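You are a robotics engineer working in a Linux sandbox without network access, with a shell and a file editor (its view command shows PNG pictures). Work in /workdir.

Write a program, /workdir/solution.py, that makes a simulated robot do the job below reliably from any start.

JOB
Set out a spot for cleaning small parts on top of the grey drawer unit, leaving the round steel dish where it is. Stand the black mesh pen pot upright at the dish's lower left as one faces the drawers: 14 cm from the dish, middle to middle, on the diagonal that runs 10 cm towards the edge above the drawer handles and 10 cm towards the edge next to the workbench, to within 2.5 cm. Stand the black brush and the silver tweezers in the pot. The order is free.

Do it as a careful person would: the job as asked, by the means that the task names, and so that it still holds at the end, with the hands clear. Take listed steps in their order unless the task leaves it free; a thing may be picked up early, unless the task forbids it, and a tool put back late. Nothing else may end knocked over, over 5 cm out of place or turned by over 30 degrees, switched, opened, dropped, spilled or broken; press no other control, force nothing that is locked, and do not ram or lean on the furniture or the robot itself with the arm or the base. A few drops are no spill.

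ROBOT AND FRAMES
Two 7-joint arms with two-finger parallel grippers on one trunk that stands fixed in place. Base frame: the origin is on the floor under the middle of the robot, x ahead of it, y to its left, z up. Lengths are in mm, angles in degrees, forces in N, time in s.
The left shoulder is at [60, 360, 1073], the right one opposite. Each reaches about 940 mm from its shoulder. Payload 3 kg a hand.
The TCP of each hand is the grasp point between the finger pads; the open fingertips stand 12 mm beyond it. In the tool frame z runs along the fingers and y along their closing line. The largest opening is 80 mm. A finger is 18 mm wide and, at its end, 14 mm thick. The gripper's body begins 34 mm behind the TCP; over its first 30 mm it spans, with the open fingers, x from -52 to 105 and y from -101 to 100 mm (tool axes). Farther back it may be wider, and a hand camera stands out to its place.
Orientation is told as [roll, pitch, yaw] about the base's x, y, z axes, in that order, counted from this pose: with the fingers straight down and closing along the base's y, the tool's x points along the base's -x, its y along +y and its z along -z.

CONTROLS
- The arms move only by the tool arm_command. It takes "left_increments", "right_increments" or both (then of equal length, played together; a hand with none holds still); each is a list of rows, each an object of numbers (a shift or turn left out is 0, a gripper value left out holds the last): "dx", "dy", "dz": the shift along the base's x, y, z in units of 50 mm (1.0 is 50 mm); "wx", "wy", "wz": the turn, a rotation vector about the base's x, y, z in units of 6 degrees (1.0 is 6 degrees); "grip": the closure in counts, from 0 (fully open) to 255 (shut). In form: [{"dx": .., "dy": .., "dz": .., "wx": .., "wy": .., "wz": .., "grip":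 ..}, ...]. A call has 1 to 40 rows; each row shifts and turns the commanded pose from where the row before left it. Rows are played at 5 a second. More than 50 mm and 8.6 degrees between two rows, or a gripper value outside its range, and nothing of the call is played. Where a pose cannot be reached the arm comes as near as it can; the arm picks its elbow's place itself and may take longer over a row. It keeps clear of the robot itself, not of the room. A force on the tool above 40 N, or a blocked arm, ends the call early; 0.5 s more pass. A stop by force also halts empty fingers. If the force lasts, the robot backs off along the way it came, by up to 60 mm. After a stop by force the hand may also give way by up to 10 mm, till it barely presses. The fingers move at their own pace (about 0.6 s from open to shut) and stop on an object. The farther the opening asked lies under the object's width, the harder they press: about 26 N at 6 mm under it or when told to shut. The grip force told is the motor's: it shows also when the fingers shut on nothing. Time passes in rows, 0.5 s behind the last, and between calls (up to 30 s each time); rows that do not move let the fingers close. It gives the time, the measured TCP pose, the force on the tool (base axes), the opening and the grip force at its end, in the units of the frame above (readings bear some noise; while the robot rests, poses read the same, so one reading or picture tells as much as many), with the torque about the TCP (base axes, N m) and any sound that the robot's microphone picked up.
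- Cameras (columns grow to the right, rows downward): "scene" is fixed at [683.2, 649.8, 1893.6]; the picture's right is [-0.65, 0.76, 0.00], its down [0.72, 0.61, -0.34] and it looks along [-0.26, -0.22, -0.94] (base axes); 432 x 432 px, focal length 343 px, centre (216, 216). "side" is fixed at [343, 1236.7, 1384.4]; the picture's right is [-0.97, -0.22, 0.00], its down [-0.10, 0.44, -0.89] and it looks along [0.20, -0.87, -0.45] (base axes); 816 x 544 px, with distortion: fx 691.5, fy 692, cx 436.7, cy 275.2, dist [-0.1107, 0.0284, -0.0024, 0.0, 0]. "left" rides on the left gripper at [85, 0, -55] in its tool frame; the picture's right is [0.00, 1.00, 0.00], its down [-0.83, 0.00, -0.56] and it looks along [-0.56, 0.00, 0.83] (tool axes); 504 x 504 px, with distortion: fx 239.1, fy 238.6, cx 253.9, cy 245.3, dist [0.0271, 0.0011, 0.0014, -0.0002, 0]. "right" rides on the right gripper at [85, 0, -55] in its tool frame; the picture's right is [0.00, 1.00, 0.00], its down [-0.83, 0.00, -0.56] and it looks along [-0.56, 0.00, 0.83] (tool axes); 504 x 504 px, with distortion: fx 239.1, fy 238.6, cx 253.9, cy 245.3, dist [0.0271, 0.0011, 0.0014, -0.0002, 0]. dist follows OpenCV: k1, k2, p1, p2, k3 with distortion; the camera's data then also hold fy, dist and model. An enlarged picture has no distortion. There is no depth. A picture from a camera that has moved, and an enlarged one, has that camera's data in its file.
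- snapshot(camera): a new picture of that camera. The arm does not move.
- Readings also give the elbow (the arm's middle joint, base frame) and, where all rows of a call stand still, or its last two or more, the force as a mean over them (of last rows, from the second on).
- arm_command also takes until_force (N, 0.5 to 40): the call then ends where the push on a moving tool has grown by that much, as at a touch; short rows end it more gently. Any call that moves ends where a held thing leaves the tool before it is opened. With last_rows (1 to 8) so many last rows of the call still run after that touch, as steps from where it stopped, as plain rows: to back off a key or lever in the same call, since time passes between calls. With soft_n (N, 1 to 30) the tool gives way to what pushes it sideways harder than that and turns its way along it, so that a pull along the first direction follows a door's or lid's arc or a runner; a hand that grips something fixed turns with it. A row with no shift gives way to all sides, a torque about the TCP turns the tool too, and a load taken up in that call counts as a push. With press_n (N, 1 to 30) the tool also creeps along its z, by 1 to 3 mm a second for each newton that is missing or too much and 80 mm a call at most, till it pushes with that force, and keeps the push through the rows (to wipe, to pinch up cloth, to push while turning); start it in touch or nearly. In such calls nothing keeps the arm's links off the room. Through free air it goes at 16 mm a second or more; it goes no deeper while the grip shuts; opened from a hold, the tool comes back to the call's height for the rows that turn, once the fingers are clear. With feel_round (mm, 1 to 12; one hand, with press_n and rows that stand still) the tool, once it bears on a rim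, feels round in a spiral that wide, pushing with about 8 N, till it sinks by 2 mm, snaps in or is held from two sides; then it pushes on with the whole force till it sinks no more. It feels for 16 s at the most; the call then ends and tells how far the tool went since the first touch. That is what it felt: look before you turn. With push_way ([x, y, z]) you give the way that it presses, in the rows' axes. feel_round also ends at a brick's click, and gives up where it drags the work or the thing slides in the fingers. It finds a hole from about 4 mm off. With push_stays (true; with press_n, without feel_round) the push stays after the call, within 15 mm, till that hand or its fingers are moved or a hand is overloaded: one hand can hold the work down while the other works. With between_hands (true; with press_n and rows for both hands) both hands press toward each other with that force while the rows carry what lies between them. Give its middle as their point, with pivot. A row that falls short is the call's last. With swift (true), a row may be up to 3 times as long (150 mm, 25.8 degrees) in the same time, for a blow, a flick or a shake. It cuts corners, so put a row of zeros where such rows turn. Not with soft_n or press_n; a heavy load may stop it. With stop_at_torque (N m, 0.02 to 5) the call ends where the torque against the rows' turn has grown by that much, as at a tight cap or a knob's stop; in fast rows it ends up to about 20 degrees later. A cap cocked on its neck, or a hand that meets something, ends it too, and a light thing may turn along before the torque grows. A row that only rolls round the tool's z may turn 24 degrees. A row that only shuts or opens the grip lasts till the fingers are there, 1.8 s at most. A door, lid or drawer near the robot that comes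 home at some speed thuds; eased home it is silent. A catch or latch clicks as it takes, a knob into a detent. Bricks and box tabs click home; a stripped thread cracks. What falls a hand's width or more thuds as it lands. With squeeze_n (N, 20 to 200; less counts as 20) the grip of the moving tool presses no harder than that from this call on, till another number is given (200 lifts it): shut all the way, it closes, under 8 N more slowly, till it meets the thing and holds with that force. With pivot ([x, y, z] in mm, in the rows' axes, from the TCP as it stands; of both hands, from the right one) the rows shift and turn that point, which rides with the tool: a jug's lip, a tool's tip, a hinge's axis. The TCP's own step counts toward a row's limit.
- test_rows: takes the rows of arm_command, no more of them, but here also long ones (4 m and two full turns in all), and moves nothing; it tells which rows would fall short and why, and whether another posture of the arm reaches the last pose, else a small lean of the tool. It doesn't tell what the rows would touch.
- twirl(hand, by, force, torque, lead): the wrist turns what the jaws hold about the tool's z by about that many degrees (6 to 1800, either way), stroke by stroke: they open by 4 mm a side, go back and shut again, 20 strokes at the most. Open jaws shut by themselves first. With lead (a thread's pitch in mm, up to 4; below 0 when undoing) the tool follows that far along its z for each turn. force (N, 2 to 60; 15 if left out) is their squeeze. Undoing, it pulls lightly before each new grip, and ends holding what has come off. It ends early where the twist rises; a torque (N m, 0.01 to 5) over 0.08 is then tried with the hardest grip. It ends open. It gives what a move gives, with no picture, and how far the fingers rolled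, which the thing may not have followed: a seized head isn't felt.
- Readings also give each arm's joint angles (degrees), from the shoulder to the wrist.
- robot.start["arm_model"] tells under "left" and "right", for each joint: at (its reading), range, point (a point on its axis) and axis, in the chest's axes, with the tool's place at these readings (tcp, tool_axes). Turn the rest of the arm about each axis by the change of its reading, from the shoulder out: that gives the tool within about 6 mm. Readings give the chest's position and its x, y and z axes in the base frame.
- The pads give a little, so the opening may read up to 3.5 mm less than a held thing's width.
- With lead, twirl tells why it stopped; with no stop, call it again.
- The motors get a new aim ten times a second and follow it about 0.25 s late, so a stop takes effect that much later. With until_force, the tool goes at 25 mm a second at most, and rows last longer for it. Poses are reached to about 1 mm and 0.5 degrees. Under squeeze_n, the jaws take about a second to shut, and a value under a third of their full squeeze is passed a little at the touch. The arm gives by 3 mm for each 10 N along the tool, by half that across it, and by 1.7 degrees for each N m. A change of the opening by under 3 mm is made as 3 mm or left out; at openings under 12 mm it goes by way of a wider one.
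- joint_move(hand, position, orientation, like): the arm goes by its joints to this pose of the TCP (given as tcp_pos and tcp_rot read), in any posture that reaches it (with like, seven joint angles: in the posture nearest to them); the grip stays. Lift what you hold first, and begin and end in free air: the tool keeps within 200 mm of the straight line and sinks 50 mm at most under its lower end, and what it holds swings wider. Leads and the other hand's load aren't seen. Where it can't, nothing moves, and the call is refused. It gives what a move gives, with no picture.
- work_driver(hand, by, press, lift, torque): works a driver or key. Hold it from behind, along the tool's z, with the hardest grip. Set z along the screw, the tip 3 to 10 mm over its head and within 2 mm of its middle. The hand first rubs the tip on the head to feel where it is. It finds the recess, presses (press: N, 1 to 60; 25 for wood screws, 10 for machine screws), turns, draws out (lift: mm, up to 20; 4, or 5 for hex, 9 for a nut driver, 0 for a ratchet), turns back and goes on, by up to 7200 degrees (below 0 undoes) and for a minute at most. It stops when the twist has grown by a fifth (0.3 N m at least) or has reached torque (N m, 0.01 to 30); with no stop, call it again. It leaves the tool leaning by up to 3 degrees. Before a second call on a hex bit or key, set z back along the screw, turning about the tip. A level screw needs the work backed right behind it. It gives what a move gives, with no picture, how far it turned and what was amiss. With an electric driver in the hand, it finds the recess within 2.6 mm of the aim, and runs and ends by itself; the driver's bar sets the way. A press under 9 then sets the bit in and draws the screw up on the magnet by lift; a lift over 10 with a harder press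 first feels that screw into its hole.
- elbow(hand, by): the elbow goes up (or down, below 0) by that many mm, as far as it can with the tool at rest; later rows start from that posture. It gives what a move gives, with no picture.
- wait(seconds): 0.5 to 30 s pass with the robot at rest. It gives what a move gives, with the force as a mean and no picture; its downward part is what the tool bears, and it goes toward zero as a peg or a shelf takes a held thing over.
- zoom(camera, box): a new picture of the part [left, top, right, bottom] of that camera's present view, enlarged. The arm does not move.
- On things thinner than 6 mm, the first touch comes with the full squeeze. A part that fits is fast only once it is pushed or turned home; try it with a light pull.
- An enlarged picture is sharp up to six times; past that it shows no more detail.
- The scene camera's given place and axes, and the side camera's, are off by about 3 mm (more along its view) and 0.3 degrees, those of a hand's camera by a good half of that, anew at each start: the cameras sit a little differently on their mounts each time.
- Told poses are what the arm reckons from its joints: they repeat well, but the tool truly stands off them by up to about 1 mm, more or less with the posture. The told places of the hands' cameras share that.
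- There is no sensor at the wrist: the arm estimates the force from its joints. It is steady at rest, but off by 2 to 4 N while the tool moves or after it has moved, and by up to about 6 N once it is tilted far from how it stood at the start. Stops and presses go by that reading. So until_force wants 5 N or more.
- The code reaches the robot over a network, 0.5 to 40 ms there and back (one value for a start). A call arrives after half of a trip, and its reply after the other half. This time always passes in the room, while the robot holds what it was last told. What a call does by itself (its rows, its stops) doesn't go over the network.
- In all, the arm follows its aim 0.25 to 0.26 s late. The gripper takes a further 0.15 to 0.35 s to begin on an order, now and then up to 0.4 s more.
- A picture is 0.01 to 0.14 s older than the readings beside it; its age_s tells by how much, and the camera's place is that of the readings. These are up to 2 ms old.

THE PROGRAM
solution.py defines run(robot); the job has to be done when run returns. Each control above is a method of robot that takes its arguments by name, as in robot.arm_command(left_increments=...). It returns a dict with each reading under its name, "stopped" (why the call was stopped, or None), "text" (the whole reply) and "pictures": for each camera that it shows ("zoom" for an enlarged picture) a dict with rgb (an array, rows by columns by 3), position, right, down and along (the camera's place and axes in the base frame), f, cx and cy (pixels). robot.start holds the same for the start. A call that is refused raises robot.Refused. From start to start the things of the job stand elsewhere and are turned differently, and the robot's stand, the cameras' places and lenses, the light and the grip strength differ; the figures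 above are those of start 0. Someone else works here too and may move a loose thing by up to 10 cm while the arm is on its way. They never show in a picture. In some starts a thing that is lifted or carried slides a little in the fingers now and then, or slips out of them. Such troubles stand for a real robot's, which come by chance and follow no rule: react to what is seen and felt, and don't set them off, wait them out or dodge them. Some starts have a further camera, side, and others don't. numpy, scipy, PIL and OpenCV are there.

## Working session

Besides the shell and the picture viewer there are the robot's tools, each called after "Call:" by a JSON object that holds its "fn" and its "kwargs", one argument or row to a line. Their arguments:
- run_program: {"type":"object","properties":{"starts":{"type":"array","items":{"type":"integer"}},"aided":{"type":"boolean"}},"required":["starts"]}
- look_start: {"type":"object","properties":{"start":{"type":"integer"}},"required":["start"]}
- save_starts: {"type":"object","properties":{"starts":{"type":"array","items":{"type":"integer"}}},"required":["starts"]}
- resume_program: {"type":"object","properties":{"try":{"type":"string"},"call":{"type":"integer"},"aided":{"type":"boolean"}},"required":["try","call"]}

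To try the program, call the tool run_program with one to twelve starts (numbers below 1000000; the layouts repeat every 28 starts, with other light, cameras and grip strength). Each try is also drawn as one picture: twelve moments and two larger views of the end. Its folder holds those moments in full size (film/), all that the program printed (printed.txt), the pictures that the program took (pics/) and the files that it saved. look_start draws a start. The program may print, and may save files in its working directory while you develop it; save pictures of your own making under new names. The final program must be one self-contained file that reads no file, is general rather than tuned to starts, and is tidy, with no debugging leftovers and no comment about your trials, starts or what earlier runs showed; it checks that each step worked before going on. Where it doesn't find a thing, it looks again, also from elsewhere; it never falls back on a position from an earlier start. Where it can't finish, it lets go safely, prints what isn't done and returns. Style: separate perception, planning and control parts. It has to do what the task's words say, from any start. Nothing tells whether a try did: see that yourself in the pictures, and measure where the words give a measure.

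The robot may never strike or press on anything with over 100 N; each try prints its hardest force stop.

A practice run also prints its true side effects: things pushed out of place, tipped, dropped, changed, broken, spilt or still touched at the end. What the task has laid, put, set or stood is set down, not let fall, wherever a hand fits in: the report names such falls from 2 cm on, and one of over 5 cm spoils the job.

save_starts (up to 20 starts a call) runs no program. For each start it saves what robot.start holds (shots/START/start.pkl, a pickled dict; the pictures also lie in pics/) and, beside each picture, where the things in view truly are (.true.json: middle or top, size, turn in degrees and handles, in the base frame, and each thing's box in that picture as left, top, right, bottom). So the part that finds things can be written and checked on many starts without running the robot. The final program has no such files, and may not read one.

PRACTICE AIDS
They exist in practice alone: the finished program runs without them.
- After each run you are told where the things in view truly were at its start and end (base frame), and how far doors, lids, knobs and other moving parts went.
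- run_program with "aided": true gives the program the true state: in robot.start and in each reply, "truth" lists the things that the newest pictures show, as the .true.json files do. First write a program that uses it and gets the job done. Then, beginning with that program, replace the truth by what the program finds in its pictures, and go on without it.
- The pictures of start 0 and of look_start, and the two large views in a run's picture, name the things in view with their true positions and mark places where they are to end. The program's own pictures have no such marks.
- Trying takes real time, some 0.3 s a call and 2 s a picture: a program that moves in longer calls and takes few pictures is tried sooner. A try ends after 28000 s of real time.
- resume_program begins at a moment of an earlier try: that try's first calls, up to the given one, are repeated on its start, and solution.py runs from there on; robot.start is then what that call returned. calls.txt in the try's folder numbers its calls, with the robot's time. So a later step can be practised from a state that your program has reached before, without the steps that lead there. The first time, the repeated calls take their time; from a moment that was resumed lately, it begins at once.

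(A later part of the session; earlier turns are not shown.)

```bash
cd /workdir && cat src/2_plan.py
```

```text
# ------------------------------------------------------------------------------------------
# Planning. Costs under 1 are comfortable, and an infinite cost rules a path out.
# ------------------------------------------------------------------------------------------

PARK = {"left": make_pose([330, 380, 1180], 0), "right": make_pose([330, -380, 1180], 0)}
TRAVEL_Z, CARRY_Z = TOP_Z + 210.0, TOP_Z + 60.0
HOVER = 75.0                # height over a grip from which the hand camera first checks it
STICK_OPENINGS = (36.0, 24.0)
RIM_OPENING = 30.0
RAKE_OPENING = 50.0
TIP_GAP = 1.8               # between the fingertips and the top when gripping a lying thing
EASY_REACH = 760.0          # from a shoulder, for a hand with its fingers straight down
DOUBTFUL = 20.0             # the cost of a path that the arm's model cannot follow
NO_LOAD = np.zeros((0, 4))


@dataclass
class Plan:
    """A way to a first pose of work (route), the poses of the work, and the posture after it."""
    side: str
    route: np.ndarray
    work: np.ndarray
    joints: np.ndarray
    cost: float
    choice: object = None

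    @property
    def waypoints(self):
        return np.vstack([self.route, self.work])


@dataclass(frozen=True)
class Pinch:
    """A grip on a lying stick, this far from its head."""
    along: float
    pitch: float
    flipped: bool = False
    opening: float = STICK_OPENINGS[0]
    tilt: float = 0.0
    aside: float = 0.0                      # the hand's offset along its closing line

    def pose(self, stick):
        yaw, spot = stick.heading + 180 * (not self.flipped), stick.head + self.along * stick.axis
        pose = lowered(make_pose(spot, yaw, self.pitch, self.tilt), self.opening)
        across = direction(yaw + 90)
        off_line = (to_base(pose, FINGERTIPS).mean(axis=0) - spot) @ across - self.aside
        return shifted(pose, stick.propped * (DISH_FLOOR_Z - TOP_Z) * UP - off_line * across)


@dataclass(frozen=True)
class Rake:
    """The open fingertips beside a lying stick, to draw it away across its length."""
    towards: float                          # counted from the stick's heading
    behind: float
    pitch: float
    flipped: bool
    opening: float = RAKE_OPENING

    def way(self, stick):
        return direction(stick.heading + self.towards)

    def pose(self, stick):
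        spot = at_height(stick.centre, TOP_Z) - self.behind * self.way(stick)
        yaw = stick.heading + self.towards + 180 * self.flipped
        return lowered(holding_pose(FINGERTIPS.mean(axis=0), spot, yaw, self.pitch), self.opening)


@dataclass(frozen=True)
class RimGrip:
    """A grip on the pot's wall from above, at this bearing from its middle."""
    around: float
    depth: float
    flipped: bool
    opening: float = RIM_OPENING

    def pose(self, pot):
        position = at_height(pot, POT.rim_z - self.depth) + POT_WALL_RADIUS * direction(self.around)
        return make_pose(position, self.around + (90 if self.flipped else -90))


def lowered(pose, opening):
    """The pose at the height where the open fingertips just clear the top."""
    corners = np.vstack([FINGERTIPS + [0, side * (opening / 2 + 14), 0] for side in (-1, 1)])
    return shifted(pose, UP * (TOP_Z + TIP_GAP - to_base(pose, corners)[:, 2].min()))


def shortfall(value, wanted, needed):
    """A cost that is 0 from the wanted value up, 1 at the needed one and infinite below."""
    share = np.clip((wanted - value) / (wanted - needed), 0, 1)
    return np.where(value < needed, np.inf, share ** 2)


def subdivide(paths, shift, turn):
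    """The poses along straight legs between waypoints, no more than a shift and a turn apart."""
    legs = []
    for start, end in zip(np.moveaxis(paths[..., :-1, :], -2, 0),
                          np.moveaxis(paths[..., 1:, :], -2, 0)):
        span = end - start
        count = max(np.linalg.norm(span[..., :3], axis=-1).max() / shift,
                    np.linalg.norm(span[..., 3:], axis=-1).max() / turn, 1)
        shares = np.linspace(0, 1, int(np.ceil(count)) + 1)[1:, None]
        legs.append(start[..., None, :] + shares * span[..., None, :])
    return np.concatenate(legs, axis=-2)


def column_distance(beside, above):
    """Distance from an upright solid, given how far points lie beside it and above it."""
    return np.where((beside > 0) & (above > 0), np.hypot(beside, above), np.maximum(beside, above))


def room_distance(world, points):
    """Distance of points from the walls behind and beside the unit, and the bench's equipment."""
    local = world.top.local(points)
    walls = (local + TOP_HALF + [BACK_GAP, SIDE_GAP]).min(axis=-1)
    gear = column_distance(world.gear(local), points[..., 2] - BENCH_GEAR_Z)
    return np.minimum(walls, gear) - world.margin


def things_distance(world, points, ignore=()):
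    """Distance of points from the things on the top."""
    z = points[..., 2]
    gaps = [np.full(z.shape, 1e3)]
    if world.dish is not None:
        radius = distance(points, world.dish)
        wall = np.maximum(radius - DISH.radius, DISH_FLOOR_RADIUS - radius)
        gaps.append(column_distance(wall, z - DISH.rim_z))
    if world.pot is not None and POT not in ignore:
        wall = np.abs(distance(points, world.pot) - POT_WALL_RADIUS) - 2.0
        gaps.append(column_distance(wall, z - POT.rim_z))
        gaps += [segment_distance(points, stick.head, stick.foot) - stick.kind.width / 2
                 for stick in world.standing if stick.kind not in ignore]
    for stick in world.lying:
        if stick.kind not in ignore:
            beside = segment_distance(points[..., :2], stick.head[:2], stick.foot[:2])
            gaps.append(column_distance(beside - stick.kind.width / 2,
                                        z - TOP_Z - stick.kind.height))
    return np.min(gaps, axis=0)


def stick_load(pose, stick):
    """Balls in the tool frame that cover a stick gripped at this pose, from head to foot."""
    points = to_tool(pose, stick.points(13))
    return np.column_stack([points, np.full(len(points), stick.kind.width / 2)])


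def pot_load(pose, pot):
    """Balls in the tool frame that cover the foot of the pot gripped at this pose."""
    points = to_tool(pose, ring(pot, POT.radius - 4, TOP_Z + 4, 12))
    return np.column_stack([points, np.full(len(points), 4.0)])


def way_out(stick, dish):
    """The level move that draws a stick from under the dish's flared rim."""
    offset = stick.offset_from(dish)
    gap = max(np.linalg.norm(offset), 1.0)
    return offset / gap * max(DISH.radius + stick.kind.width - gap, 0) * (not stick.propped)


def holding_pose(point, place, yaw, pitch):
    """The pose of this orientation that brings a point of the tool frame to a place."""
    pose = make_pose(place, yaw, pitch)
    return shifted(pose, -tool_axes(pose) @ point)


def settled(kind, pose, load, pot):
    """How a stick let go at this pose comes to lean across the pot, relative to the pot."""
    ends = to_base(pose, load[[0, -1], :3]) - at_height(pot, 0)
    rest, foot = (at_height(direction(bearing(end - other / 2)) * (POT_WALL_RADIUS - 5), z)
                  for end, other, z in zip(ends, ends[::-1], (POT.rim_z, POT_FLOOR_Z)))
    return Stick(kind, foot + kind.length * (rest - foot) / np.linalg.norm(rest - foot), foot)


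class Planner:
    """Chooses among candidate poses the ones that an arm reaches with the most room to spare.

    Some variety in the costs makes it choose differently after a step has failed repeatedly.
    """

    def __init__(self, world, arms, variety=0.0):
        self.world, self.arms, self.variety = world, arms, variety
        self.random = np.random.default_rng(int(100 * variety))

    def supposing(self, places):
        """A planner for the case that things stand at these places."""
        return Planner(replace(self.world, places={**self.world.places, **places}), self.arms)

    def after(self, plan):
        """A planner for the moment at which this plan has been carried out."""
        arm = replace(self.arms[plan.side], pose=plan.work[-1], joints=plan.joints)
        return Planner(self.world, {**self.arms, plan.side: arm})

    # -- rating ------------------------------------------------------------------------

    def hand_cost(self, poses, opening, load=NO_LOAD, ignore=()):
        """How closely the hand and its load pass the room and the things, for each path."""
        balls = np.vstack([HAND_BALLS, finger_balls(opening), load])
        points = to_base(poses, balls[:, :3])
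        room = (room_distance(self.world, points) - balls[:, 3]).min(axis=(-1, -2))
        things = (things_distance(self.world, points, ignore) - balls[:, 3]).min(axis=(-1, -2))
        floor = (points[..., 2] - balls[:, 3])[..., :len(HAND_BALLS)].min(axis=(-1, -2)) - TOP_Z
        return 2 * shortfall(room, 55, 8) + 2 * shortfall(things, 14, 2) + shortfall(floor, 12, 4)

    def catches_more(self, thing, poses, opening):
        """For each pose, whether fingers that shut there would catch more than the thing."""
        between = np.array(list(product((-9, 0, 9), np.linspace(-0.5, 0.5, 7) * opening, (-8, 8))))
        return things_distance(self.world, to_base(poses, between), (thing,)).min(axis=-1) < 2

    def arm_cost(self, side, poses, ignore=()):
        """How near the arm comes to its limits, the room and the other arm; its last posture.

        Each path is rated together with the rise by which the hand will leave its end.
        """
        arm, last = self.arms[side], poses.shape[1] - 1
        other = next(state for name, state in self.arms.items() if name != side).balls()
        rise = np.maximum(TRAVEL_Z - poses[:, last:, 2:3], 0) * UP
        poses = np.hstack([poses, *(shifted(poses[:, last:], rise * part) for part in (0.5, 1))])
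        joints, axes = np.tile(arm.joints, (len(poses), 1)), tool_axes(poses)
        postures, misses, links = [], [], []
        for i in range(poses.shape[1]):
            joints, miss, centres = arm.chain.follow(joints, poses[:, i, :3], axes[:, i])
            postures.append(joints)
            misses.append(miss)
            links.append(centres[:, :MOVING_LINKS])
        postures, links = np.stack(postures, 1), np.stack(links, 1)
        low, high = arm.chain.limits.T
        slack = np.minimum(postures - low, high - postures).min(axis=(1, 2))
        reach = shortfall(slack, 20, 3) + 2 * shortfall(postures[..., 3].min(axis=1), 70, 36)
        reach = np.where(np.max(misses, axis=0) > 3, DOUBTFUL, np.minimum(reach, DOUBTFUL))
        radii = LINK_RADII[:MOVING_LINKS]
        room = np.minimum.reduce([room_distance(self.world, links), links[..., 2] - TOP_Z,
                                  things_distance(self.world, links, ignore)])
        room = (room - radii).min(axis=(1, 2))
        moving = np.concatenate([links, to_base(poses, np.outer([-80, -250], UP))], axis=2)
        apart = np.linalg.norm(moving[..., None, :] - other[:, :3], axis=-1) - other[:, 3]
        apart = (apart.min(axis=3) - np.append(radii, [110, 60])).min(axis=(1, 2))
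        travel = np.abs(np.diff(postures, axis=1)).sum(axis=(1, 2))
        closeness = 2 * shortfall(room, 60, 15) + np.minimum(shortfall(apart, 100, 15), DOUBTFUL)
        return reach + travel / 1000 + closeness, postures[:, last]

    def route_cost(self, route, opening, load, ignore):
        """The hand's cost on a route, and how badly a load would fall along it."""
        poses = subdivide(route, 20, 8)
        away = np.linalg.norm(poses[:, :3] - route[0, :3], axis=1) > 25
        poses = np.vstack([poses[away], route[-1]])
        cost = self.hand_cost(poses, opening, load, ignore)
        if len(load):
            points = to_base(poses, load[:, :3])
            middle, height = points.mean(axis=1), points[..., 2].min(axis=1) - TOP_Z
            spread = 40 + np.clip(height, 0, None) / 3
            edge = np.clip(1 - self.world.top.inset(middle) / spread, 0, 3)
            dish = np.clip(1 - (distance(middle, self.world.dish) - DISH.radius) / spread, 0, 1.5)
            cost += shortfall(height.min(), 20, 2) + (edge + dish / 2 + height / 400).sum() / 8
        return cost

    def routes(self, side, targets, loaded):
        """Ways from the present pose to the targets, turning either way round, with indices."""
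        start, shoulder = self.arms[side].pose, self.arms[side].chain.shoulder
        hub = shoulder + 480 * direction(bearing(self.world.top.centre - shoulder[:2]))
        found = []
        for index, target in enumerate(targets):
            change = wrap(target[3] - start[3])
            for turn in [change] + [change - 360 * np.sign(change)] * int(abs(change) > 30):
                end = np.array([*target[:3], start[3] + turn, *target[4:]])
                ways = []
                for height in (TRAVEL_Z, CARRY_Z)[:1 + loaded]:
                    rise, over = (shifted(p, UP * max(height - p[2], 0)) for p in (start, end))
                    ways.append([start, *np.linspace(rise, over, 4), end])
                    if height == TRAVEL_Z:
                        via = at_height(hub, (rise[2] + over[2]) / 2)
                        ways.append([start, rise, [*via, *start[3:]], [*via, *end[3:]], over, end])
                    else:
                        stops = (end[:3] - 90 * direction(end[3]), (start[:3] + end[:3]) / 2,
                                 (start[:3] + at_height(self.world.top.centre, 0)) / 2)
                        ways += [[start, rise, [*stop[:2], rise[2], end[3], *start[4:]],
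                                  [*stop[:2], *over[2:]], over, end] for stop in stops]
                if distance(start, end) < 120 and abs(turn) < 45:
                    ways.append(np.linspace(start, end, 6))
                found += [(index, np.array(way)) for way in ways]
        return np.array([i for i, _ in found]), np.array([way for _, way in found])

    def choose(self, sides, works, costs, opening, load=NO_LOAD, ignore=(), limit=DOUBTFUL,
               choices=None, batch=32):
        """Plans for the candidate works (each some poses in a row), the best first."""
        works = np.array(works, float)
        if len(works) == 0:
            return []
        dense = subdivide(np.concatenate([works[:, :1], works], axis=1), 20, 10)
        costs = costs + self.hand_cost(dense, opening, load, ignore)
        costs += self.variety * self.random.random(len(costs))
        ranked = [i for i in np.argsort(costs, kind="stable") if np.isfinite(costs[i])]
        plans = []
        for first in range(0, len(ranked), batch):
            chosen = np.array(ranked[first:first + batch])
            for side in sides:
                which, routes = self.routes(side, works[chosen, 0], len(load) > 0)
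                which = chosen[which]
                tails = works[which].copy()
                tails[..., 3] += routes[:, -1:, 3] - tails[:, :1, 3]
                paths = subdivide(np.concatenate([routes, tails], axis=1), 70, 18)
                total, joints = self.arm_cost(side, paths, ignore)
                total += costs[which]
                for i in np.argsort(total)[:24 + 12 * len(load)]:
                    if total[i] < limit:
                        cost = total[i] + self.route_cost(routes[i], opening, load, ignore)
                        plans.append(Plan(side, routes[i, 1:], tails[i], joints[i], cost,
                                          choices and choices[which[i]]))
            plans = sorted((plan for plan in plans if plan.cost < limit), key=lambda p: p.cost)
            if plans and plans[0].cost < costs[chosen[-1]] + (2.5 if len(load) else 0.8):
                break
        return plans

    def picks(self, thing, grips, costs, sequel):
        """Plans for grips on a thing, rated together with the best of what has to follow."""
        place, rated = self.world.places[thing], []
        for opening in {grip.opening for grip in grips}:
            some = [i for i, grip in enumerate(grips) if grip.opening == opening]
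            poses = np.array([grips[i].pose(place) for i in some])
            works = np.stack([shifted(poses, UP * HOVER), poses], axis=1)
            own = np.where(self.catches_more(thing, poses, opening), np.inf, np.array(costs)[some])
            rated += [plan for side in SIDES for plan in self.choose(
                [side], works, own, opening, ignore={thing} - {POT},
                choices=[grips[i] for i in some])]
        rated.sort(key=lambda plan: plan.cost)
        plans, tried = [], Counter()
        for plan in rated:
            if tried[plan.side, plan.choice] or tried[plan.side] >= 2 + 3 * (not plans):
                continue
            if plans and plan.cost > rated[0].cost + 1.5:
                break
            tried.update([plan.side, (plan.side, plan.choice)])
            following = sequel(self.after(plan), plan) if sequel else [plan]
            if following:
                plans.append((plan.cost + following[0].cost / 2, plan))
        return [plan for _, plan in sorted(plans, key=lambda pair: pair[0])]

    # -- moves -------------------------------------------------------------------------

    def park(self, side):
        """Ways to where an arm waits. Coming to it from ahead keeps the elbow from swinging out."""
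        works, costs = [], []
        for lead, ahead, inwards in product((0, 150), (0, 50), (0, 55)):
            spot = shifted(PARK[side], [ahead, -inwards * np.sign(PARK[side][1]), 0])
            works.append([shifted(spot, [lead, 0, 0]), spot])
            costs.append(lead / 500 + (ahead + inwards) / 100)
        return self.choose([side], works, np.array(costs), self.arms[side].opening, limit=np.inf)

    def step_back(self, side):
        """Short moves for an arm that has no way to where it waits: up, or else towards there."""
        arm = self.arms[side]
        ends = [shifted(arm.pose, UP * 70)]
        back = shifted(arm.pose, 140 * direction(bearing(PARK[side] - arm.pose)))
        if np.isfinite(self.route_cost(np.array([arm.pose, back]), arm.opening, NO_LOAD, ())):
            ends.append(back)
        return [Plan(side, end[None], end[None], arm.joints, 0.0) for end in ends]

    def look(self, spot, height=300.0):
        """Poses that give a hand camera a view of this spot from nearly above."""
        works, costs = [], []
        for yaw, pitch, back in product(np.arange(-180.0, 180, 30), (25.0, 10.0, -10.0), (0, 15)):
            slant = np.radians(25.0 - pitch + back)
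            eye = at_height(spot, TOP_Z + height) + direction(yaw) * height * np.tan(slant)
            works.append([holding_pose(HAND_CAMERA, eye, yaw + 180, pitch)])
            costs.append(2 * slant)
        return self.choose(SIDES, works, np.array(costs), STICK_OPENINGS[0])

    # -- the pot -----------------------------------------------------------------------

    def pot_pick(self, target):
        """Grips on the pot's rim from which the same arm can also set it down at the target."""
        def carry(planner, plan):
            return planner.pot_carry(plan.side, pot_load(plan.work[-1], self.world.pot), target)

        depth = 8.0 if self.world.potted else 16.0
        grips = [RimGrip(around, depth, flipped)
                 for around, flipped in product(np.arange(0.0, 360, 20), (False, True))]
        return self.picks(POT, grips, np.zeros(len(grips)), carry)

    def pot_carry(self, side, load, target):
        """Low ways for the held pot to the target, round or else over what lies between."""
        start, middle = self.arms[side].pose, load[:, :3].mean(axis=0)
        here = at_height(to_base(start, middle[None])[0], TOP_Z + 4)
        there = at_height(target, TOP_Z + 4)
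        across = direction(bearing(there - here) + 90)
        paths, costs = [], []
        for turn, lift, aside in product(np.arange(-150.0, 151, 30), (12.0, 28.0, 42.0),
                                         (0, -60, 60, -120, 120, -180, 180)):
            via = (here + there) / 2 + aside * across
            if aside and self.world.top.inset(via) < POT.radius + 10:
                continue
            spots = [(here + UP * lift, 0), (via + UP * lift, turn / 2),
                     (there + UP * lift, turn), (there, turn)]
            paths.append([start] + [holding_pose(middle, spot, start[3] + by, 0)
                                    for spot, by in spots])
            costs.append(abs(turn) / 300 + abs(aside) / 300 + (lift - 12) / 15)
        paths = np.array(paths)
        total, joints = self.arm_cost(side, subdivide(paths, 60, 15), (POT,))
        total += costs + self.hand_cost(subdivide(paths[:, 1:], 15, 8), 0.0, load, (POT,))
        return [Plan(side, paths[i, 1:4], paths[i, 3:], joints[i], total[i])
                for i in np.argsort(total)[:6] if total[i] < DOUBTFUL]

    def spare_spot(self):
        """A free spot near the pot where it is out of the way."""
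        world = self.world
        spots = world.top.base(list(product(range(-100, 221, 20), range(-180, 181, 20))))
        gaps = [distance(spots[:, None], stick.points()).min(axis=1) for stick in world.lying]
        room = np.min(gaps + [distance(spots, world.dish) + 60], axis=0)
        return spots[np.argmax(np.minimum(room, 200) - distance(spots, world.pot) / 10)]

    # -- the sticks --------------------------------------------------------------------

    def head_pick(self, kind):
        """Slanted grips on a stick's head, from which the same hand can stand it in the pot."""
        def insert(planner, plan):
            return planner.insertions(plan.side, kind,
                                      stick_load(plan.work[-1], self.world.places[kind]))

        if self.world.places[kind].propped:
            return []
        grips = [Pinch(kind.grip_at, pitch) for pitch in (35.0, 40.0, 30.0, 25.0)]
        return self.picks(kind, grips, [abs(grip.pitch - 35) / 20 for grip in grips], insert)

    def any_pick(self, kind, places=None):
        """Any grips on a stick; with places, those from which it can be laid at one of them."""
        def lay(planner, plan):
            load = stick_load(plan.work[-1], self.world.places[kind])
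            return planner.lay_down(plan.side, kind, load, places)

        propped = self.world.places[kind].propped
        from_end = 38.0 if propped else 14.0
        grips = [Pinch(*option) for option in product(
            np.linspace(from_end, kind.length - from_end, 5), (0.0, -15.0, 15.0, 30.0, 42.0),
            (False, True), STICK_OPENINGS)]
        if not propped:                     # by its very end, with a finger close beside it
            grips += [Pinch(along, pitch, flipped, STICK_OPENINGS[1], aside=aside)
                      for along, pitch, flipped, aside in product(
                          (4.0, kind.length - 4), (0.0, -15.0, 15.0), (False, True), (-3, 0, 3))]
        if kind is BRUSH and not propped:   # its head is tall enough for a hand leaning across it
            grips += [Pinch(kind.grip_at, pitch, flipped, STICK_OPENINGS[1], tilt)
                      for pitch, flipped, tilt in product(
                          (0.0, -15.0, 15.0, 30.0), (False, True), (-20.0, -12.0, 12.0, 20.0))]
        off_middle = np.abs([grip.along - kind.length / 2 for grip in grips])
        costs = [abs(grip.pitch) / 100 + abs(grip.tilt) / 20 + abs(grip.aside) / 6
                 + (STICK_OPENINGS[0] - grip.opening) / 15 for grip in grips]
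        costs += off_middle / 150 + (off_middle > kind.length / 2 - 10)
        return self.picks(kind, grips, costs, None if places is None else lay)

    def rake_start(self, kind):
        """Places for the fingertips from which a stick that cannot be gripped is drawn free."""
        stick = self.world.places[kind]

        def stroke(planner, plan):
            return planner.rake(plan.side, kind, plan.choice)

        ways = [way for way in (90.0, -90.0) if not stick.propped and self.rake_lengths(stick, way)]
        rakes = [Rake(*option) for option in product(
            ways, (34.0, 22.0), (0.0, -20.0, 20.0, -32.0, 32.0, -42.0, 42.0), (False, True))]
        costs = [self.hand_cost(rake.pose(stick)[None], RAKE_OPENING) + abs(rake.pitch) / 100
                 for rake in rakes]
        return self.picks(kind, rakes, costs, stroke)

    def rake_lengths(self, stick, towards):
        """Lengths by which a stick may be drawn sideways, with the cost of where it then lies."""
        def stretch(place):
            return min(distance(place.centre, arm.chain.shoulder) for arm in self.arms.values())

        world, ignore, costs = self.world, (stick.kind,), {}
        least = min(things_distance(world, stick.points(), ignore).min() - 1, 20)
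        for length in np.arange(20.0, 131, 10):
            moved = stick + length * direction(stick.heading + towards)
            if things_distance(world, moved.points(), ignore).min() < least \
                    or stretch(moved) > max(stretch(stick), EASY_REACH):
                break
            grips = np.array([Pinch(along, 0.0, flipped).pose(moved)
                              for along, flipped in product((20, 60, 100), (False, True))])
            cost = self.hand_cost(grips[:, None], STICK_OPENINGS[0], ignore=ignore).min() \
                + shortfall(world.top.inset(moved.points()).min(), 60, 0) \
                + max(stretch(moved) - EASY_REACH, 0) / 50 + abs(length - 50) / 100
            if np.isfinite(cost):
                costs[length] = float(cost)
        return costs

    def rake(self, side, kind, rake):
        """Strokes that draw the stick from where the fingertips stand, the best first."""
        start, stick, plans = self.arms[side].pose, self.world.places[kind], []
        for length, cost in self.rake_lengths(stick, rake.towards).items():
            end = shifted(start, (length + rake.behind - 14) * rake.way(stick))
            path = subdivide(np.array([[start, end]]), 15, 8)
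            strain, joints = self.arm_cost(side, path, (kind,))
            cost += strain[0] + self.hand_cost(path, RAKE_OPENING, ignore=(kind,))[0]
            if cost < DOUBTFUL:
                plans.append(Plan(side, start[None], end[None], joints[0], cost,
                                  stick + length * rake.way(stick)))
        return sorted(plans, key=lambda plan: plan.cost)

    def in_the_way(self, stick):
        """Whether the pot cannot be set at its goal, or would keep the hands from this stick."""
        if distance(stick.points(), self.world.goal).min() < POT.radius + 20:
            return True
        plans = self.supposing({POT: self.world.goal}).any_pick(stick.kind)
        return not plans or plans[0].cost > 2.5

    def handy_places(self, kind):
        """Free places for a stick at which its head is easy to take, each with a cost."""
        world, later = self.world, self.supposing({POT: self.world.goal})
        spots = world.top.base(list(product(range(-150, 201, 50), range(-150, 151, 50))))
        sticks = [Stick.lying(kind, spot, aim) for spot, aim in product(spots, range(0, 360, 30))]
        sticks = [s for s in sticks if distance(s.points(), world.goal).min() > POT.radius + 45]
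        grips = np.array([Pinch(kind.grip_at, 35.0).pose(stick) for stick in sticks])
        wrists = to_base(grips, np.array([[0, 0, -200.0]]))[:, 0]
        stretch = np.min([np.abs(distance(wrists, arm.chain.shoulder) - 480)
                          for arm in self.arms.values()], axis=0)
        tight = later.hand_cost(grips[:, None], STICK_OPENINGS[0], ignore=(kind,))
        costs = stretch / 150 + 3 * tight
        best = np.argsort(costs)[:160]
        strain = np.full(len(best), np.inf)
        for side in SIDES:
            which, routes = self.routes(side, grips[best], False)
            paths = subdivide(routes, 110, 25)
            np.minimum.at(strain, which, later.arm_cost(side, paths, (kind,))[0])
        return [(sticks[i], cost) for i, cost in zip(best, costs[best] + strain) if cost < 3]

    def lay_down(self, side, kind, load, places):
        """Ways to lay the held stick at one of these places."""
        grip, middle = self.arms[side].pose, load[:, :3].mean(axis=0)
        rest_z = max(to_base(lowered(grip, 0.0), middle[None])[0, 2], LYING_Z)
        heading = bearing(tool_axes(grip) @ (load[-1, :3] - load[0, :3]))
        ends = np.array([holding_pose(middle, at_height(stick.centre, rest_z),
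                                      grip[3] + stick.heading - heading, grip[5])
                         for stick, _ in places]).reshape(-1, 6)
        works = np.stack([shifted(ends, UP * 40), ends], axis=1)
        costs = [cost for _, cost in places] + distance(ends, grip) / 600
        return self.choose([side], works, costs, STICK_OPENINGS[0], load, (kind,))

    def insertions(self, side, kind, load):
        """Ways to slide the held stick into the pot until its foot is on the pot's floor."""
        world, foot = self.world, load[-1, :3]
        axis = (foot - load[0, :3]) / np.linalg.norm(foot - load[0, :3])
        upright = -np.degrees(np.arctan2(axis[0], axis[2]))
        spots = product((0.0, -10.0, 10.0), (0.0, -16.0, 16.0)) if world.potted else [(0.0, 0.0)]
        works, costs = [], []
        for yaw, lean, (along, aside) in product(range(-180, 180, 15), (18.0, 10.0, 26.0), spots):
            middle = at_height(world.pot, 0) + along * direction(yaw) + aside * direction(yaw + 90)
            stops = ((5.0, POT.rim_z + 40), (5.0, POT.rim_z + 14),
                     (48 * np.tan(np.radians(lean)), POT_FLOOR_Z + 5))
            track = [middle - back * direction(yaw) + z * UP for back, z in stops]
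            works.append([holding_pose(foot, point, yaw, upright + lean) for point in track])
            costs.append(abs(lean - 18) / 30 + np.hypot(along, aside) / 60)
        return self.choose([side], works, np.array(costs), kind.release, load, (kind,))
```

```bash
cd /workdir && cat src/3_control.py
```

```text
# ------------------------------------------------------------------------------------------
# Control
# ------------------------------------------------------------------------------------------

FAST, CARRY, SLOW, FEEL = (45.0, 8.0), (25.0, 6.0), (12.0, 3.0), (2.0, 1.0)    # mm, degrees a row
MAX_ROWS = 40
TOUCH_FORCES = (7.0, 11.0, 15.0)
HOLDING = (1.2, 22.0)       # shut fingers with an opening outside this range hold nothing
PLACED = (10.0, 17.0)       # how far from its goal the pot may be left, at first and once filled
MAX_STEPS, MAX_DOUBTS, MAX_BUMPS = 32, 3, 4
SLIPPED = "left the tool"   # in the reason for a stop


class Setback(Exception):
    """A step did not work; the job goes on from a new look at the things."""


class Body:
    """The robot's arms and cameras, with their latest readings."""

    def __init__(self, robot):
        self.robot = robot
        self.reading = start = robot.start
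        self.chains = {side: Chain(start["arm_model"][side], start["chest position"],
                                   start["chest axes"]) for side in SIDES}
        self.trail = []                     # the poses passed since the last grip
        self.bumps = 0                      # how often a hand has met something in free air

    def pose(self, side):
        turn = Rotation.from_euler("xyz", self.reading[side + "_tcp_rot"], degrees=True)
        return np.array([*self.reading[side + "_tcp_pos"], *turn.as_euler("ZXY", degrees=True)])

    def opening(self, side):
        return float(self.reading[side + "_opening"])

    def arms(self):
        return {side: ArmState(self.chains[side], self.pose(side),
                               np.array(self.reading[side + "_joint angles"], float),
                               self.opening(side)) for side in SIDES}

    def path(self, side, waypoints, pace):
        """The poses from the present one through the waypoints, a row apart."""
        start, waypoints = self.pose(side), np.array(waypoints, float)
        waypoints[:, 3] -= 360 * np.round((waypoints[0, 3] - start[3]) / 360)
        corners = np.vstack([start, waypoints])
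        distinct = np.abs(np.diff(corners, axis=0)).max(axis=1) > 0.05
        distinct[-1] = True
        return np.vstack([start, subdivide(corners[np.append(True, distinct)], *pace)])

    @staticmethod
    def rows(poses):
        axes = tool_axes(poses)
        turns = Rotation.from_matrix(axes[1:] @ np.swapaxes(axes[:-1], 1, 2))
        steps = np.hstack([np.diff(poses[:, :3], axis=0) / 50, turns.as_rotvec(degrees=True) / 6])
        return [dict(zip(("dx", "dy", "dz", "wx", "wy", "wz"), map(float, step))) for step in steps]

    def reaches(self, side, waypoints):
        rows = self.rows(self.path(side, waypoints, (110.0, 25.0)))
        try:
            reply = self.robot.test_rows(**{side + "_increments": rows})
        except self.robot.Refused:
            return False
        return "every row is in reach" in reply["text"]

    def play(self, side, rows, **options):
        """Plays rows and tells why they were stopped, if they were."""
        for first in range(0, len(rows), MAX_ROWS):
            self.reading = self.robot.arm_command(
                **{side + "_increments": rows[first:first + MAX_ROWS]}, **options)
            if self.reading["stopped"]:
                return self.reading["stopped"]
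        return None

    def travel(self, side, waypoints, pace, opening=None, **options):
        """Goes through the waypoints, and tells why it was stopped and how far short it is.

        From a bump it draws back a little, along the way that it came.
        """
        poses = self.path(side, waypoints, pace)
        rows = self.rows(poses)
        if opening is not None:
            rows[0]["grip"] = grip_counts(opening)
        stopped = self.play(side, rows, **options)
        offsets = poses - self.pose(side)
        offsets[:, 3] = wrap(offsets[:, 3])
        passed = np.linalg.norm(offsets, axis=1).argmin()
        if stopped and not options and SLIPPED not in stopped:
            self.bumps += 1
            way_back = poses[:max(passed, 1)][::-1][:3]
            self.play(side, self.rows(self.path(side, way_back, CARRY)))
            passed = max(passed - 3, 0)
        self.trail += list(poses[1:passed + 1])
        return stopped, float(np.linalg.norm(offsets[-1, :3]))

    def move(self, side, waypoints, pace=FAST, opening=None):
        """Moves through free air; it is a setback if the hand does not arrive."""
        stopped, short = self.travel(side, waypoints, pace, opening)
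        if stopped or short > 8:
            raise Setback(f"the {side} hand did not arrive ({stopped or 'it fell short'})")

    def rise(self, side, by, pace=CARRY):
        self.move(side, [shifted(self.pose(side), UP * by)], pace)

    def raise_elbow(self, side):
        """Brings an elbow that has swung out to the side back over the arm."""
        self.reading = self.robot.elbow(hand=side, by=150)

    def feel(self, side, target, slack=2.5, pace=FEEL):
        """Moves gently to the target or to a touch, and tells how far short it stopped.

        Friction in the joints can pass for a light touch, so an early one is tried more firmly.
        """
        for force in TOUCH_FORCES:
            stopped, short = self.travel(side, [target], pace, until_force=force)
            if not stopped or SLIPPED in stopped or short < slack:
                break
        return short

    def grip(self, side, opening):
        """Opens or shuts the fingers, a little higher if their tips catch on the top."""
        if self.play(side, [{"grip": grip_counts(opening)}]):
            self.play(side, [{"dz": 1.5 / 50}, {}, {"grip": grip_counts(opening)}])
        self.trail = [self.pose(side)]

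    def holds(self, side):
        return HOLDING[0] < self.opening(side) < HOLDING[1]

    def retrace(self, side):
        """Goes back along the way that the hand has come since its last grip."""
        way = np.array(self.trail[::-1])
        way[:, 3] = np.unwrap(way[:, 3], period=360)
        end = way[-1].copy()
        way[:, 2] = np.maximum(way[:, 2], end[2] + 10)
        self.move(side, way, CARRY)
        self.feel(side, end)

    def snapshot(self, camera):
        return self.robot.snapshot(camera=camera)["pictures"][camera]

    def zoom(self, camera, box):
        return self.robot.zoom(camera=camera, box=[int(edge) for edge in box])["pictures"]["zoom"]


def grip_counts(opening):
    return int(round(255 * (1 - np.clip(opening / FULL_OPENING, 0, 1))))


class Job:
    """Does whatever step is still missing, looking anew before each one."""

    def __init__(self, robot):
        self.body = Body(robot)
        self.eyes = Eyes(self.body)
        self.world = None
        self.holding = None                 # the side that has a thing in its fingers
        self.handled = None                 # the stick that last left the top, and how it may stand
        self.lost = set()
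        self.alignments = 0                 # how often lining up the cameras has been tried
        self.placings = 0                   # how often the pot has been set down
        self.failures = 0                   # steps in a row that did not work
        self.doubts = Counter()             # how often in a row each thing seemed to have moved
        self.false_finds = Counter()        # how often nothing was where each thing seemed to be
        self.shifts = Counter()             # how often each thing was moved only to make room

    @property
    def planner(self):
        world = replace(self.world, margin=8.0 * self.body.bumps)
        return Planner(world, self.body.arms(), 0.5 * max(self.failures - 1, 0))

    # -- the course of the job ---------------------------------------------------------

    def run(self):
        for remaining in range(MAX_STEPS, -1, -1):
            try:
                if self.world is None and not self.find_room():
                    break
                self.survey()
                step = self.next_step()
                if step is None or not remaining or self.body.bumps >= MAX_BUMPS:
                    break
                step()
                self.failures = 0
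            except (Setback, self.body.robot.Refused) as setback:
                print("Setback:", setback)
                self.failures += 1
                self.let_go()
        for item in self.undone():
            print("Not done:", item)

    def next_step(self):
        world, planner = self.world, self.planner
        if world.pot is None or world.dish is None:
            return None
        if not self.eyes.aligned and self.alignments < 2:
            return self.align_cameras
        tolerance = PLACED[bool(world.potted) or self.placings > 1]
        if distance(world.pot, world.goal) > tolerance:
            for stick in world.lying:
                if self.shifts[stick.kind] < 3 and planner.in_the_way(stick):
                    step = self.shifting(stick.kind)
                    if step:
                        return step
            return partial(self.move_pot, world.goal)
        for stick in world.lying if self.failures < 6 else world.lying[::-1]:
            plan = self.usable(planner.head_pick(stick.kind), 2.5 + 2 * self.shifts[stick.kind])
            if plan:
                return partial(self.stand_in_pot, stick.kind, plan)
            step = self.shifting(stick.kind)
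            if step:
                return step
            if self.shifts[POT] < 2 and planner.in_the_way(stick):
                self.shifts[POT] += 1
                return partial(self.move_pot, planner.spare_spot())
        return None

    def shifting(self, kind):
        """A step that brings a stick to a handier place, or None."""
        if self.shifts[kind] >= 6:
            return None
        places = self.planner.handy_places(kind)
        plan = self.usable(self.planner.any_pick(kind, places))
        if plan:
            return partial(self.lay_handier, kind, plan, places)
        plan = self.usable(self.planner.rake_start(kind))
        return plan and partial(self.rake_free, kind, plan)

    def undone(self):
        world = self.world
        if world is None:
            return ["the drawer unit was not found, so nothing was touched"]
        items = [f"the {thing.name} was not found"
                 for thing in (DISH, POT) if thing not in world.places]
        if not items and distance(world.pot, world.goal) > GOAL_TOLERANCE:
            items.append(f"the pot is {distance(world.pot, world.goal):.0f} mm from its place")
        return items + [f"the {kind.name} could not be stood in the pot"
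                        for kind in KINDS if kind not in world.potted]

    def usable(self, plans, limit=np.inf):
        """The best of the plans that the robot itself finds in reach."""
        for plan in plans[:10]:
            if plan.cost < limit and self.body.reaches(plan.side, plan.waypoints):
                return plan
        return None

    def need(self, plans, purpose):
        plan = self.usable(plans)
        if plan is None:
            raise Setback(f"there is no clear way to {purpose}")
        return plan

    # -- looking -----------------------------------------------------------------------

    def find_room(self):
        """Finds the top, first as the arms stand and then with the arms drawn back."""
        eyes, pictures = self.eyes, self.body.robot.start["pictures"]
        views = [eyes.view(pictures[camera]) for camera in ("scene", *SIDES)]
        self.world = eyes.find_room(views)
        if self.world is None:
            for side in SIDES:
                self.body.travel(side, [shifted(self.body.pose(side), [-80, 0, 60])], CARRY)
        else:
            self.park()
        views = [eyes.snapshot(camera) for camera in ("scene", *SIDES)] + views
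        self.world = eyes.find_room(views) or self.world
        return self.world is not None

    def park(self):
        """Draws both arms back from the top, as far as there is a way."""
        body = self.body
        for side, attempt in product(SIDES, range(4)):
            if np.abs(body.pose(side) - PARK[side]).max() > 60:
                if attempt:
                    body.raise_elbow(side)
                planner = self.planner
                plan = self.usable(planner.park(side)) or self.usable(planner.step_back(side))
                if plan:
                    body.travel(side, plan.waypoints, FAST)

    def survey(self):
        """Finds everything anew: from above, and what is not seen there with a hand camera."""
        eyes, world = self.eyes, self.world
        self.park()
        before, eyes.mouth = eyes.mouth, None
        missing = eyes.survey(world, self.wanted([DISH, POT]))
        filled_up = before is not None and eyes.mouth is not None \
            and changed_area(before, eyes.mouth) > STICK_AREA
        sticks = self.wanted(kind for kind in (BRUSH, TWEEZERS)
                             if kind not in {*world.potted, *self.lost})
        if self.handled and self.handled.kind not in world.places and filled_up:
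            sticks[self.handled.kind] = SURE        # it was let go in the pot, where it seems to be
        missing += eyes.survey(world, sticks)
        if self.handled and self.handled.kind in missing and filled_up:
            world.potted[self.handled.kind] = self.handled
            missing.remove(self.handled.kind)
        self.handled = None
        if world.dish is not None:
            missing = [thing for thing in missing
                       if thing not in KINDS or not eyes.search_dish(world, thing)]
        for spot in product((150, -130), (-130, 130)):
            plan = missing and self.usable(self.planner.look(world.top.base(spot)))
            if plan:
                self.body.move(plan.side, plan.route)
                missing = eyes.search(plan.side, world, self.wanted(missing), world.top.base(spot))
                self.park()
        self.lost.update(missing)

    def align_cameras(self):
        """Looks at the pot with a hand camera, which shows the scene camera's error."""
        self.alignments += 1
        plan = self.need(self.planner.look(self.world.pot), "look at the pot")
        self.body.move(plan.side, plan.route)
        self.check_place(plan.side, POT)

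    def wanted(self, things):
        """The score that each thing needs: a higher one once a find of it has proved false."""
        return {thing: min(ENOUGH[thing] + 0.08 * self.false_finds[thing], SURE)
                for thing in things}

    # -- gripping and letting go -------------------------------------------------------

    def approach(self, thing, plan):
        """Closes in on a thing while the hand camera corrects the way; gives the thing's place."""
        body, world, side, grip = self.body, self.world, plan.side, plan.choice
        body.move(side, plan.route, opening=grip.opening)
        self.check_place(side, thing)
        for height in (35.0 if thing is POT or world.places[thing].propped else 22.0, 0.0):
            place = world.places[thing]
            pose = grip.pose(place)
            planner = self.planner
            if np.isinf(planner.hand_cost(pose[None], grip.opening, ignore={thing} - {POT})) \
                    or planner.catches_more(thing, pose, grip.opening):
                raise Setback(f"there is no room for the fingers at the {thing.name}")
            if height:
                body.move(side, [shifted(pose, UP * height)], CARRY)
            elif body.feel(side, pose) > 2.5:
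                raise Setback(f"the fingers met something over the {thing.name}")
            if self.doubts[thing] < MAX_DOUBTS:     # else the closest views seem to mislead
                self.check_place(side, thing)
        self.doubts[thing] = 0
        return place

    def check_place(self, side, thing):
        doubts = self.doubts[thing]
        if not self.eyes.refine(side, self.world, thing, doubts > 0) and doubts < MAX_DOUBTS:
            self.doubts[thing] += 1
            raise Setback(f"the place of the {thing.name} has changed")

    def pick(self, thing, plan):
        """Takes hold of a thing, and gives the balls that cover it in the tool frame."""
        unconfirmed = self.doubts[thing] >= MAX_DOUBTS
        place = self.approach(thing, plan)
        self.body.grip(plan.side, 0)
        self.holding = plan.side
        self.false_finds[thing] += unconfirmed and not self.body.holds(plan.side)
        self.check_hold(thing)
        pose = self.body.pose(plan.side)
        if thing is POT:
            return pot_load(pose, place)
        draw = way_out(place, self.world.dish)
        if draw.any():
            self.body.move(plan.side, [shifted(pose, draw + UP)], FEEL)
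        return stick_load(pose, place)

    def check_hold(self, thing):
        if not self.body.holds(self.holding):
            raise Setback(f"the fingers do not hold the {thing.name}")

    def release(self, opening, rise):
        side, self.holding = self.holding, None
        self.body.grip(side, max(opening, self.body.opening(side) + 8))
        self.body.travel(side, [shifted(self.body.pose(side), rise)], CARRY)

    def let_go(self):
        """After a setback, puts what is still held back where it was taken, and opens the hand."""
        if self.holding is None:
            return
        try:
            if self.body.holds(self.holding):
                self.body.retrace(self.holding)
        except (Setback, self.body.robot.Refused) as setback:
            print("Setback:", setback)
        self.release(STICK_OPENINGS[1], UP * 50)

    # -- the steps ---------------------------------------------------------------------

    def move_pot(self, target):
        body, world = self.body, self.world
        plan = self.need(self.planner.pot_pick(target), "the pot's rim")
        side, from_dish = plan.side, target - world.dish
        load = self.pick(POT, plan)
        self.eyes.glance(world, DISH)
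        target = world.dish + from_dish
        plan = self.need(self.planner.pot_carry(side, load, target), "carry the pot")
        turn = Rotation.from_euler("z", plan.work[-1, 3] - body.pose(side)[3], degrees=True)
        body.move(side, plan.route[:1], SLOW)
        body.move(side, plan.route[1:], CARRY)
        self.check_hold(POT)
        body.feel(side, shifted(plan.work[-1], -2 * UP), 5.0)      # sooner if it has slid down
        self.placings += 1
        world.places[POT] = target
        world.potted = {kind: Stick(kind, turn.apply(stick.head), turn.apply(stick.foot))
                        for kind, stick in world.potted.items()}
        self.release(RIM_OPENING - 6, UP * 70)

    def stand_in_pot(self, kind, plan):
        body, world, side = self.body, self.world, plan.side
        load = self.pick(kind, plan)
        plan = self.need(self.planner.insertions(side, kind, load), "the pot's mouth")
        self.handled = settled(kind, plan.work[-1], load, world.pot)
        body.rise(side, 25, SLOW)
        body.move(side, np.vstack([plan.route, plan.work[1]]), CARRY)
        self.check_hold(kind)
        pot = self.eyes.rim_below(side, world)
        if pot is None:
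            raise Setback("the place of the pot has changed")
        gate, end = shifted(plan.work[1:], at_height(pot - world.pot, 0))
        world.places[POT] = pot
        body.move(side, [gate], SLOW)
        short = body.feel(side, end, 8.0, (5.0, 1.0))
        self.check_hold(kind)
        if short > 18:
            raise Setback(f"the {kind.name} met something in the pot")
        del world.places[kind]
        self.release(kind.release, UP * 20 - 50 * tool_axes(end)[:, 2])

    def lay_handier(self, kind, plan, places):
        body, side = self.body, plan.side
        load = self.pick(kind, plan)
        plans = self.planner.lay_down(side, kind, load, places)
        plan = self.need(plans, f"lay the {kind.name} down")
        body.rise(side, 25, SLOW)
        body.move(side, np.vstack([plan.route, shifted(plan.work[-1], UP * 12)]), CARRY)
        self.check_hold(kind)
        body.feel(side, plan.work[-1])
        self.shifts[kind] += 1
        self.world.places[kind] = Stick(kind, *to_base(plan.work[-1], load[[0, -1], :3]))
        self.release(STICK_OPENINGS[1], UP * 60)

    def rake_free(self, kind, plan):
        body, side = self.body, plan.side
        self.approach(kind, plan)
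        plan = self.need(self.planner.rake(side, kind, plan.choice), f"draw the {kind.name} free")
        self.shifts[kind] += 1
        self.world.places[kind] = plan.choice
        body.feel(side, plan.work[-1], pace=(5.0, 1.0))
        back = (plan.route[0] - plan.work[-1])[:3]
        body.move(side, [shifted(body.pose(side), 15 * back / np.linalg.norm(back) + UP * rise)
                         for rise in (5, 60)], SLOW)


def run(robot):
    Job(robot).run()
```

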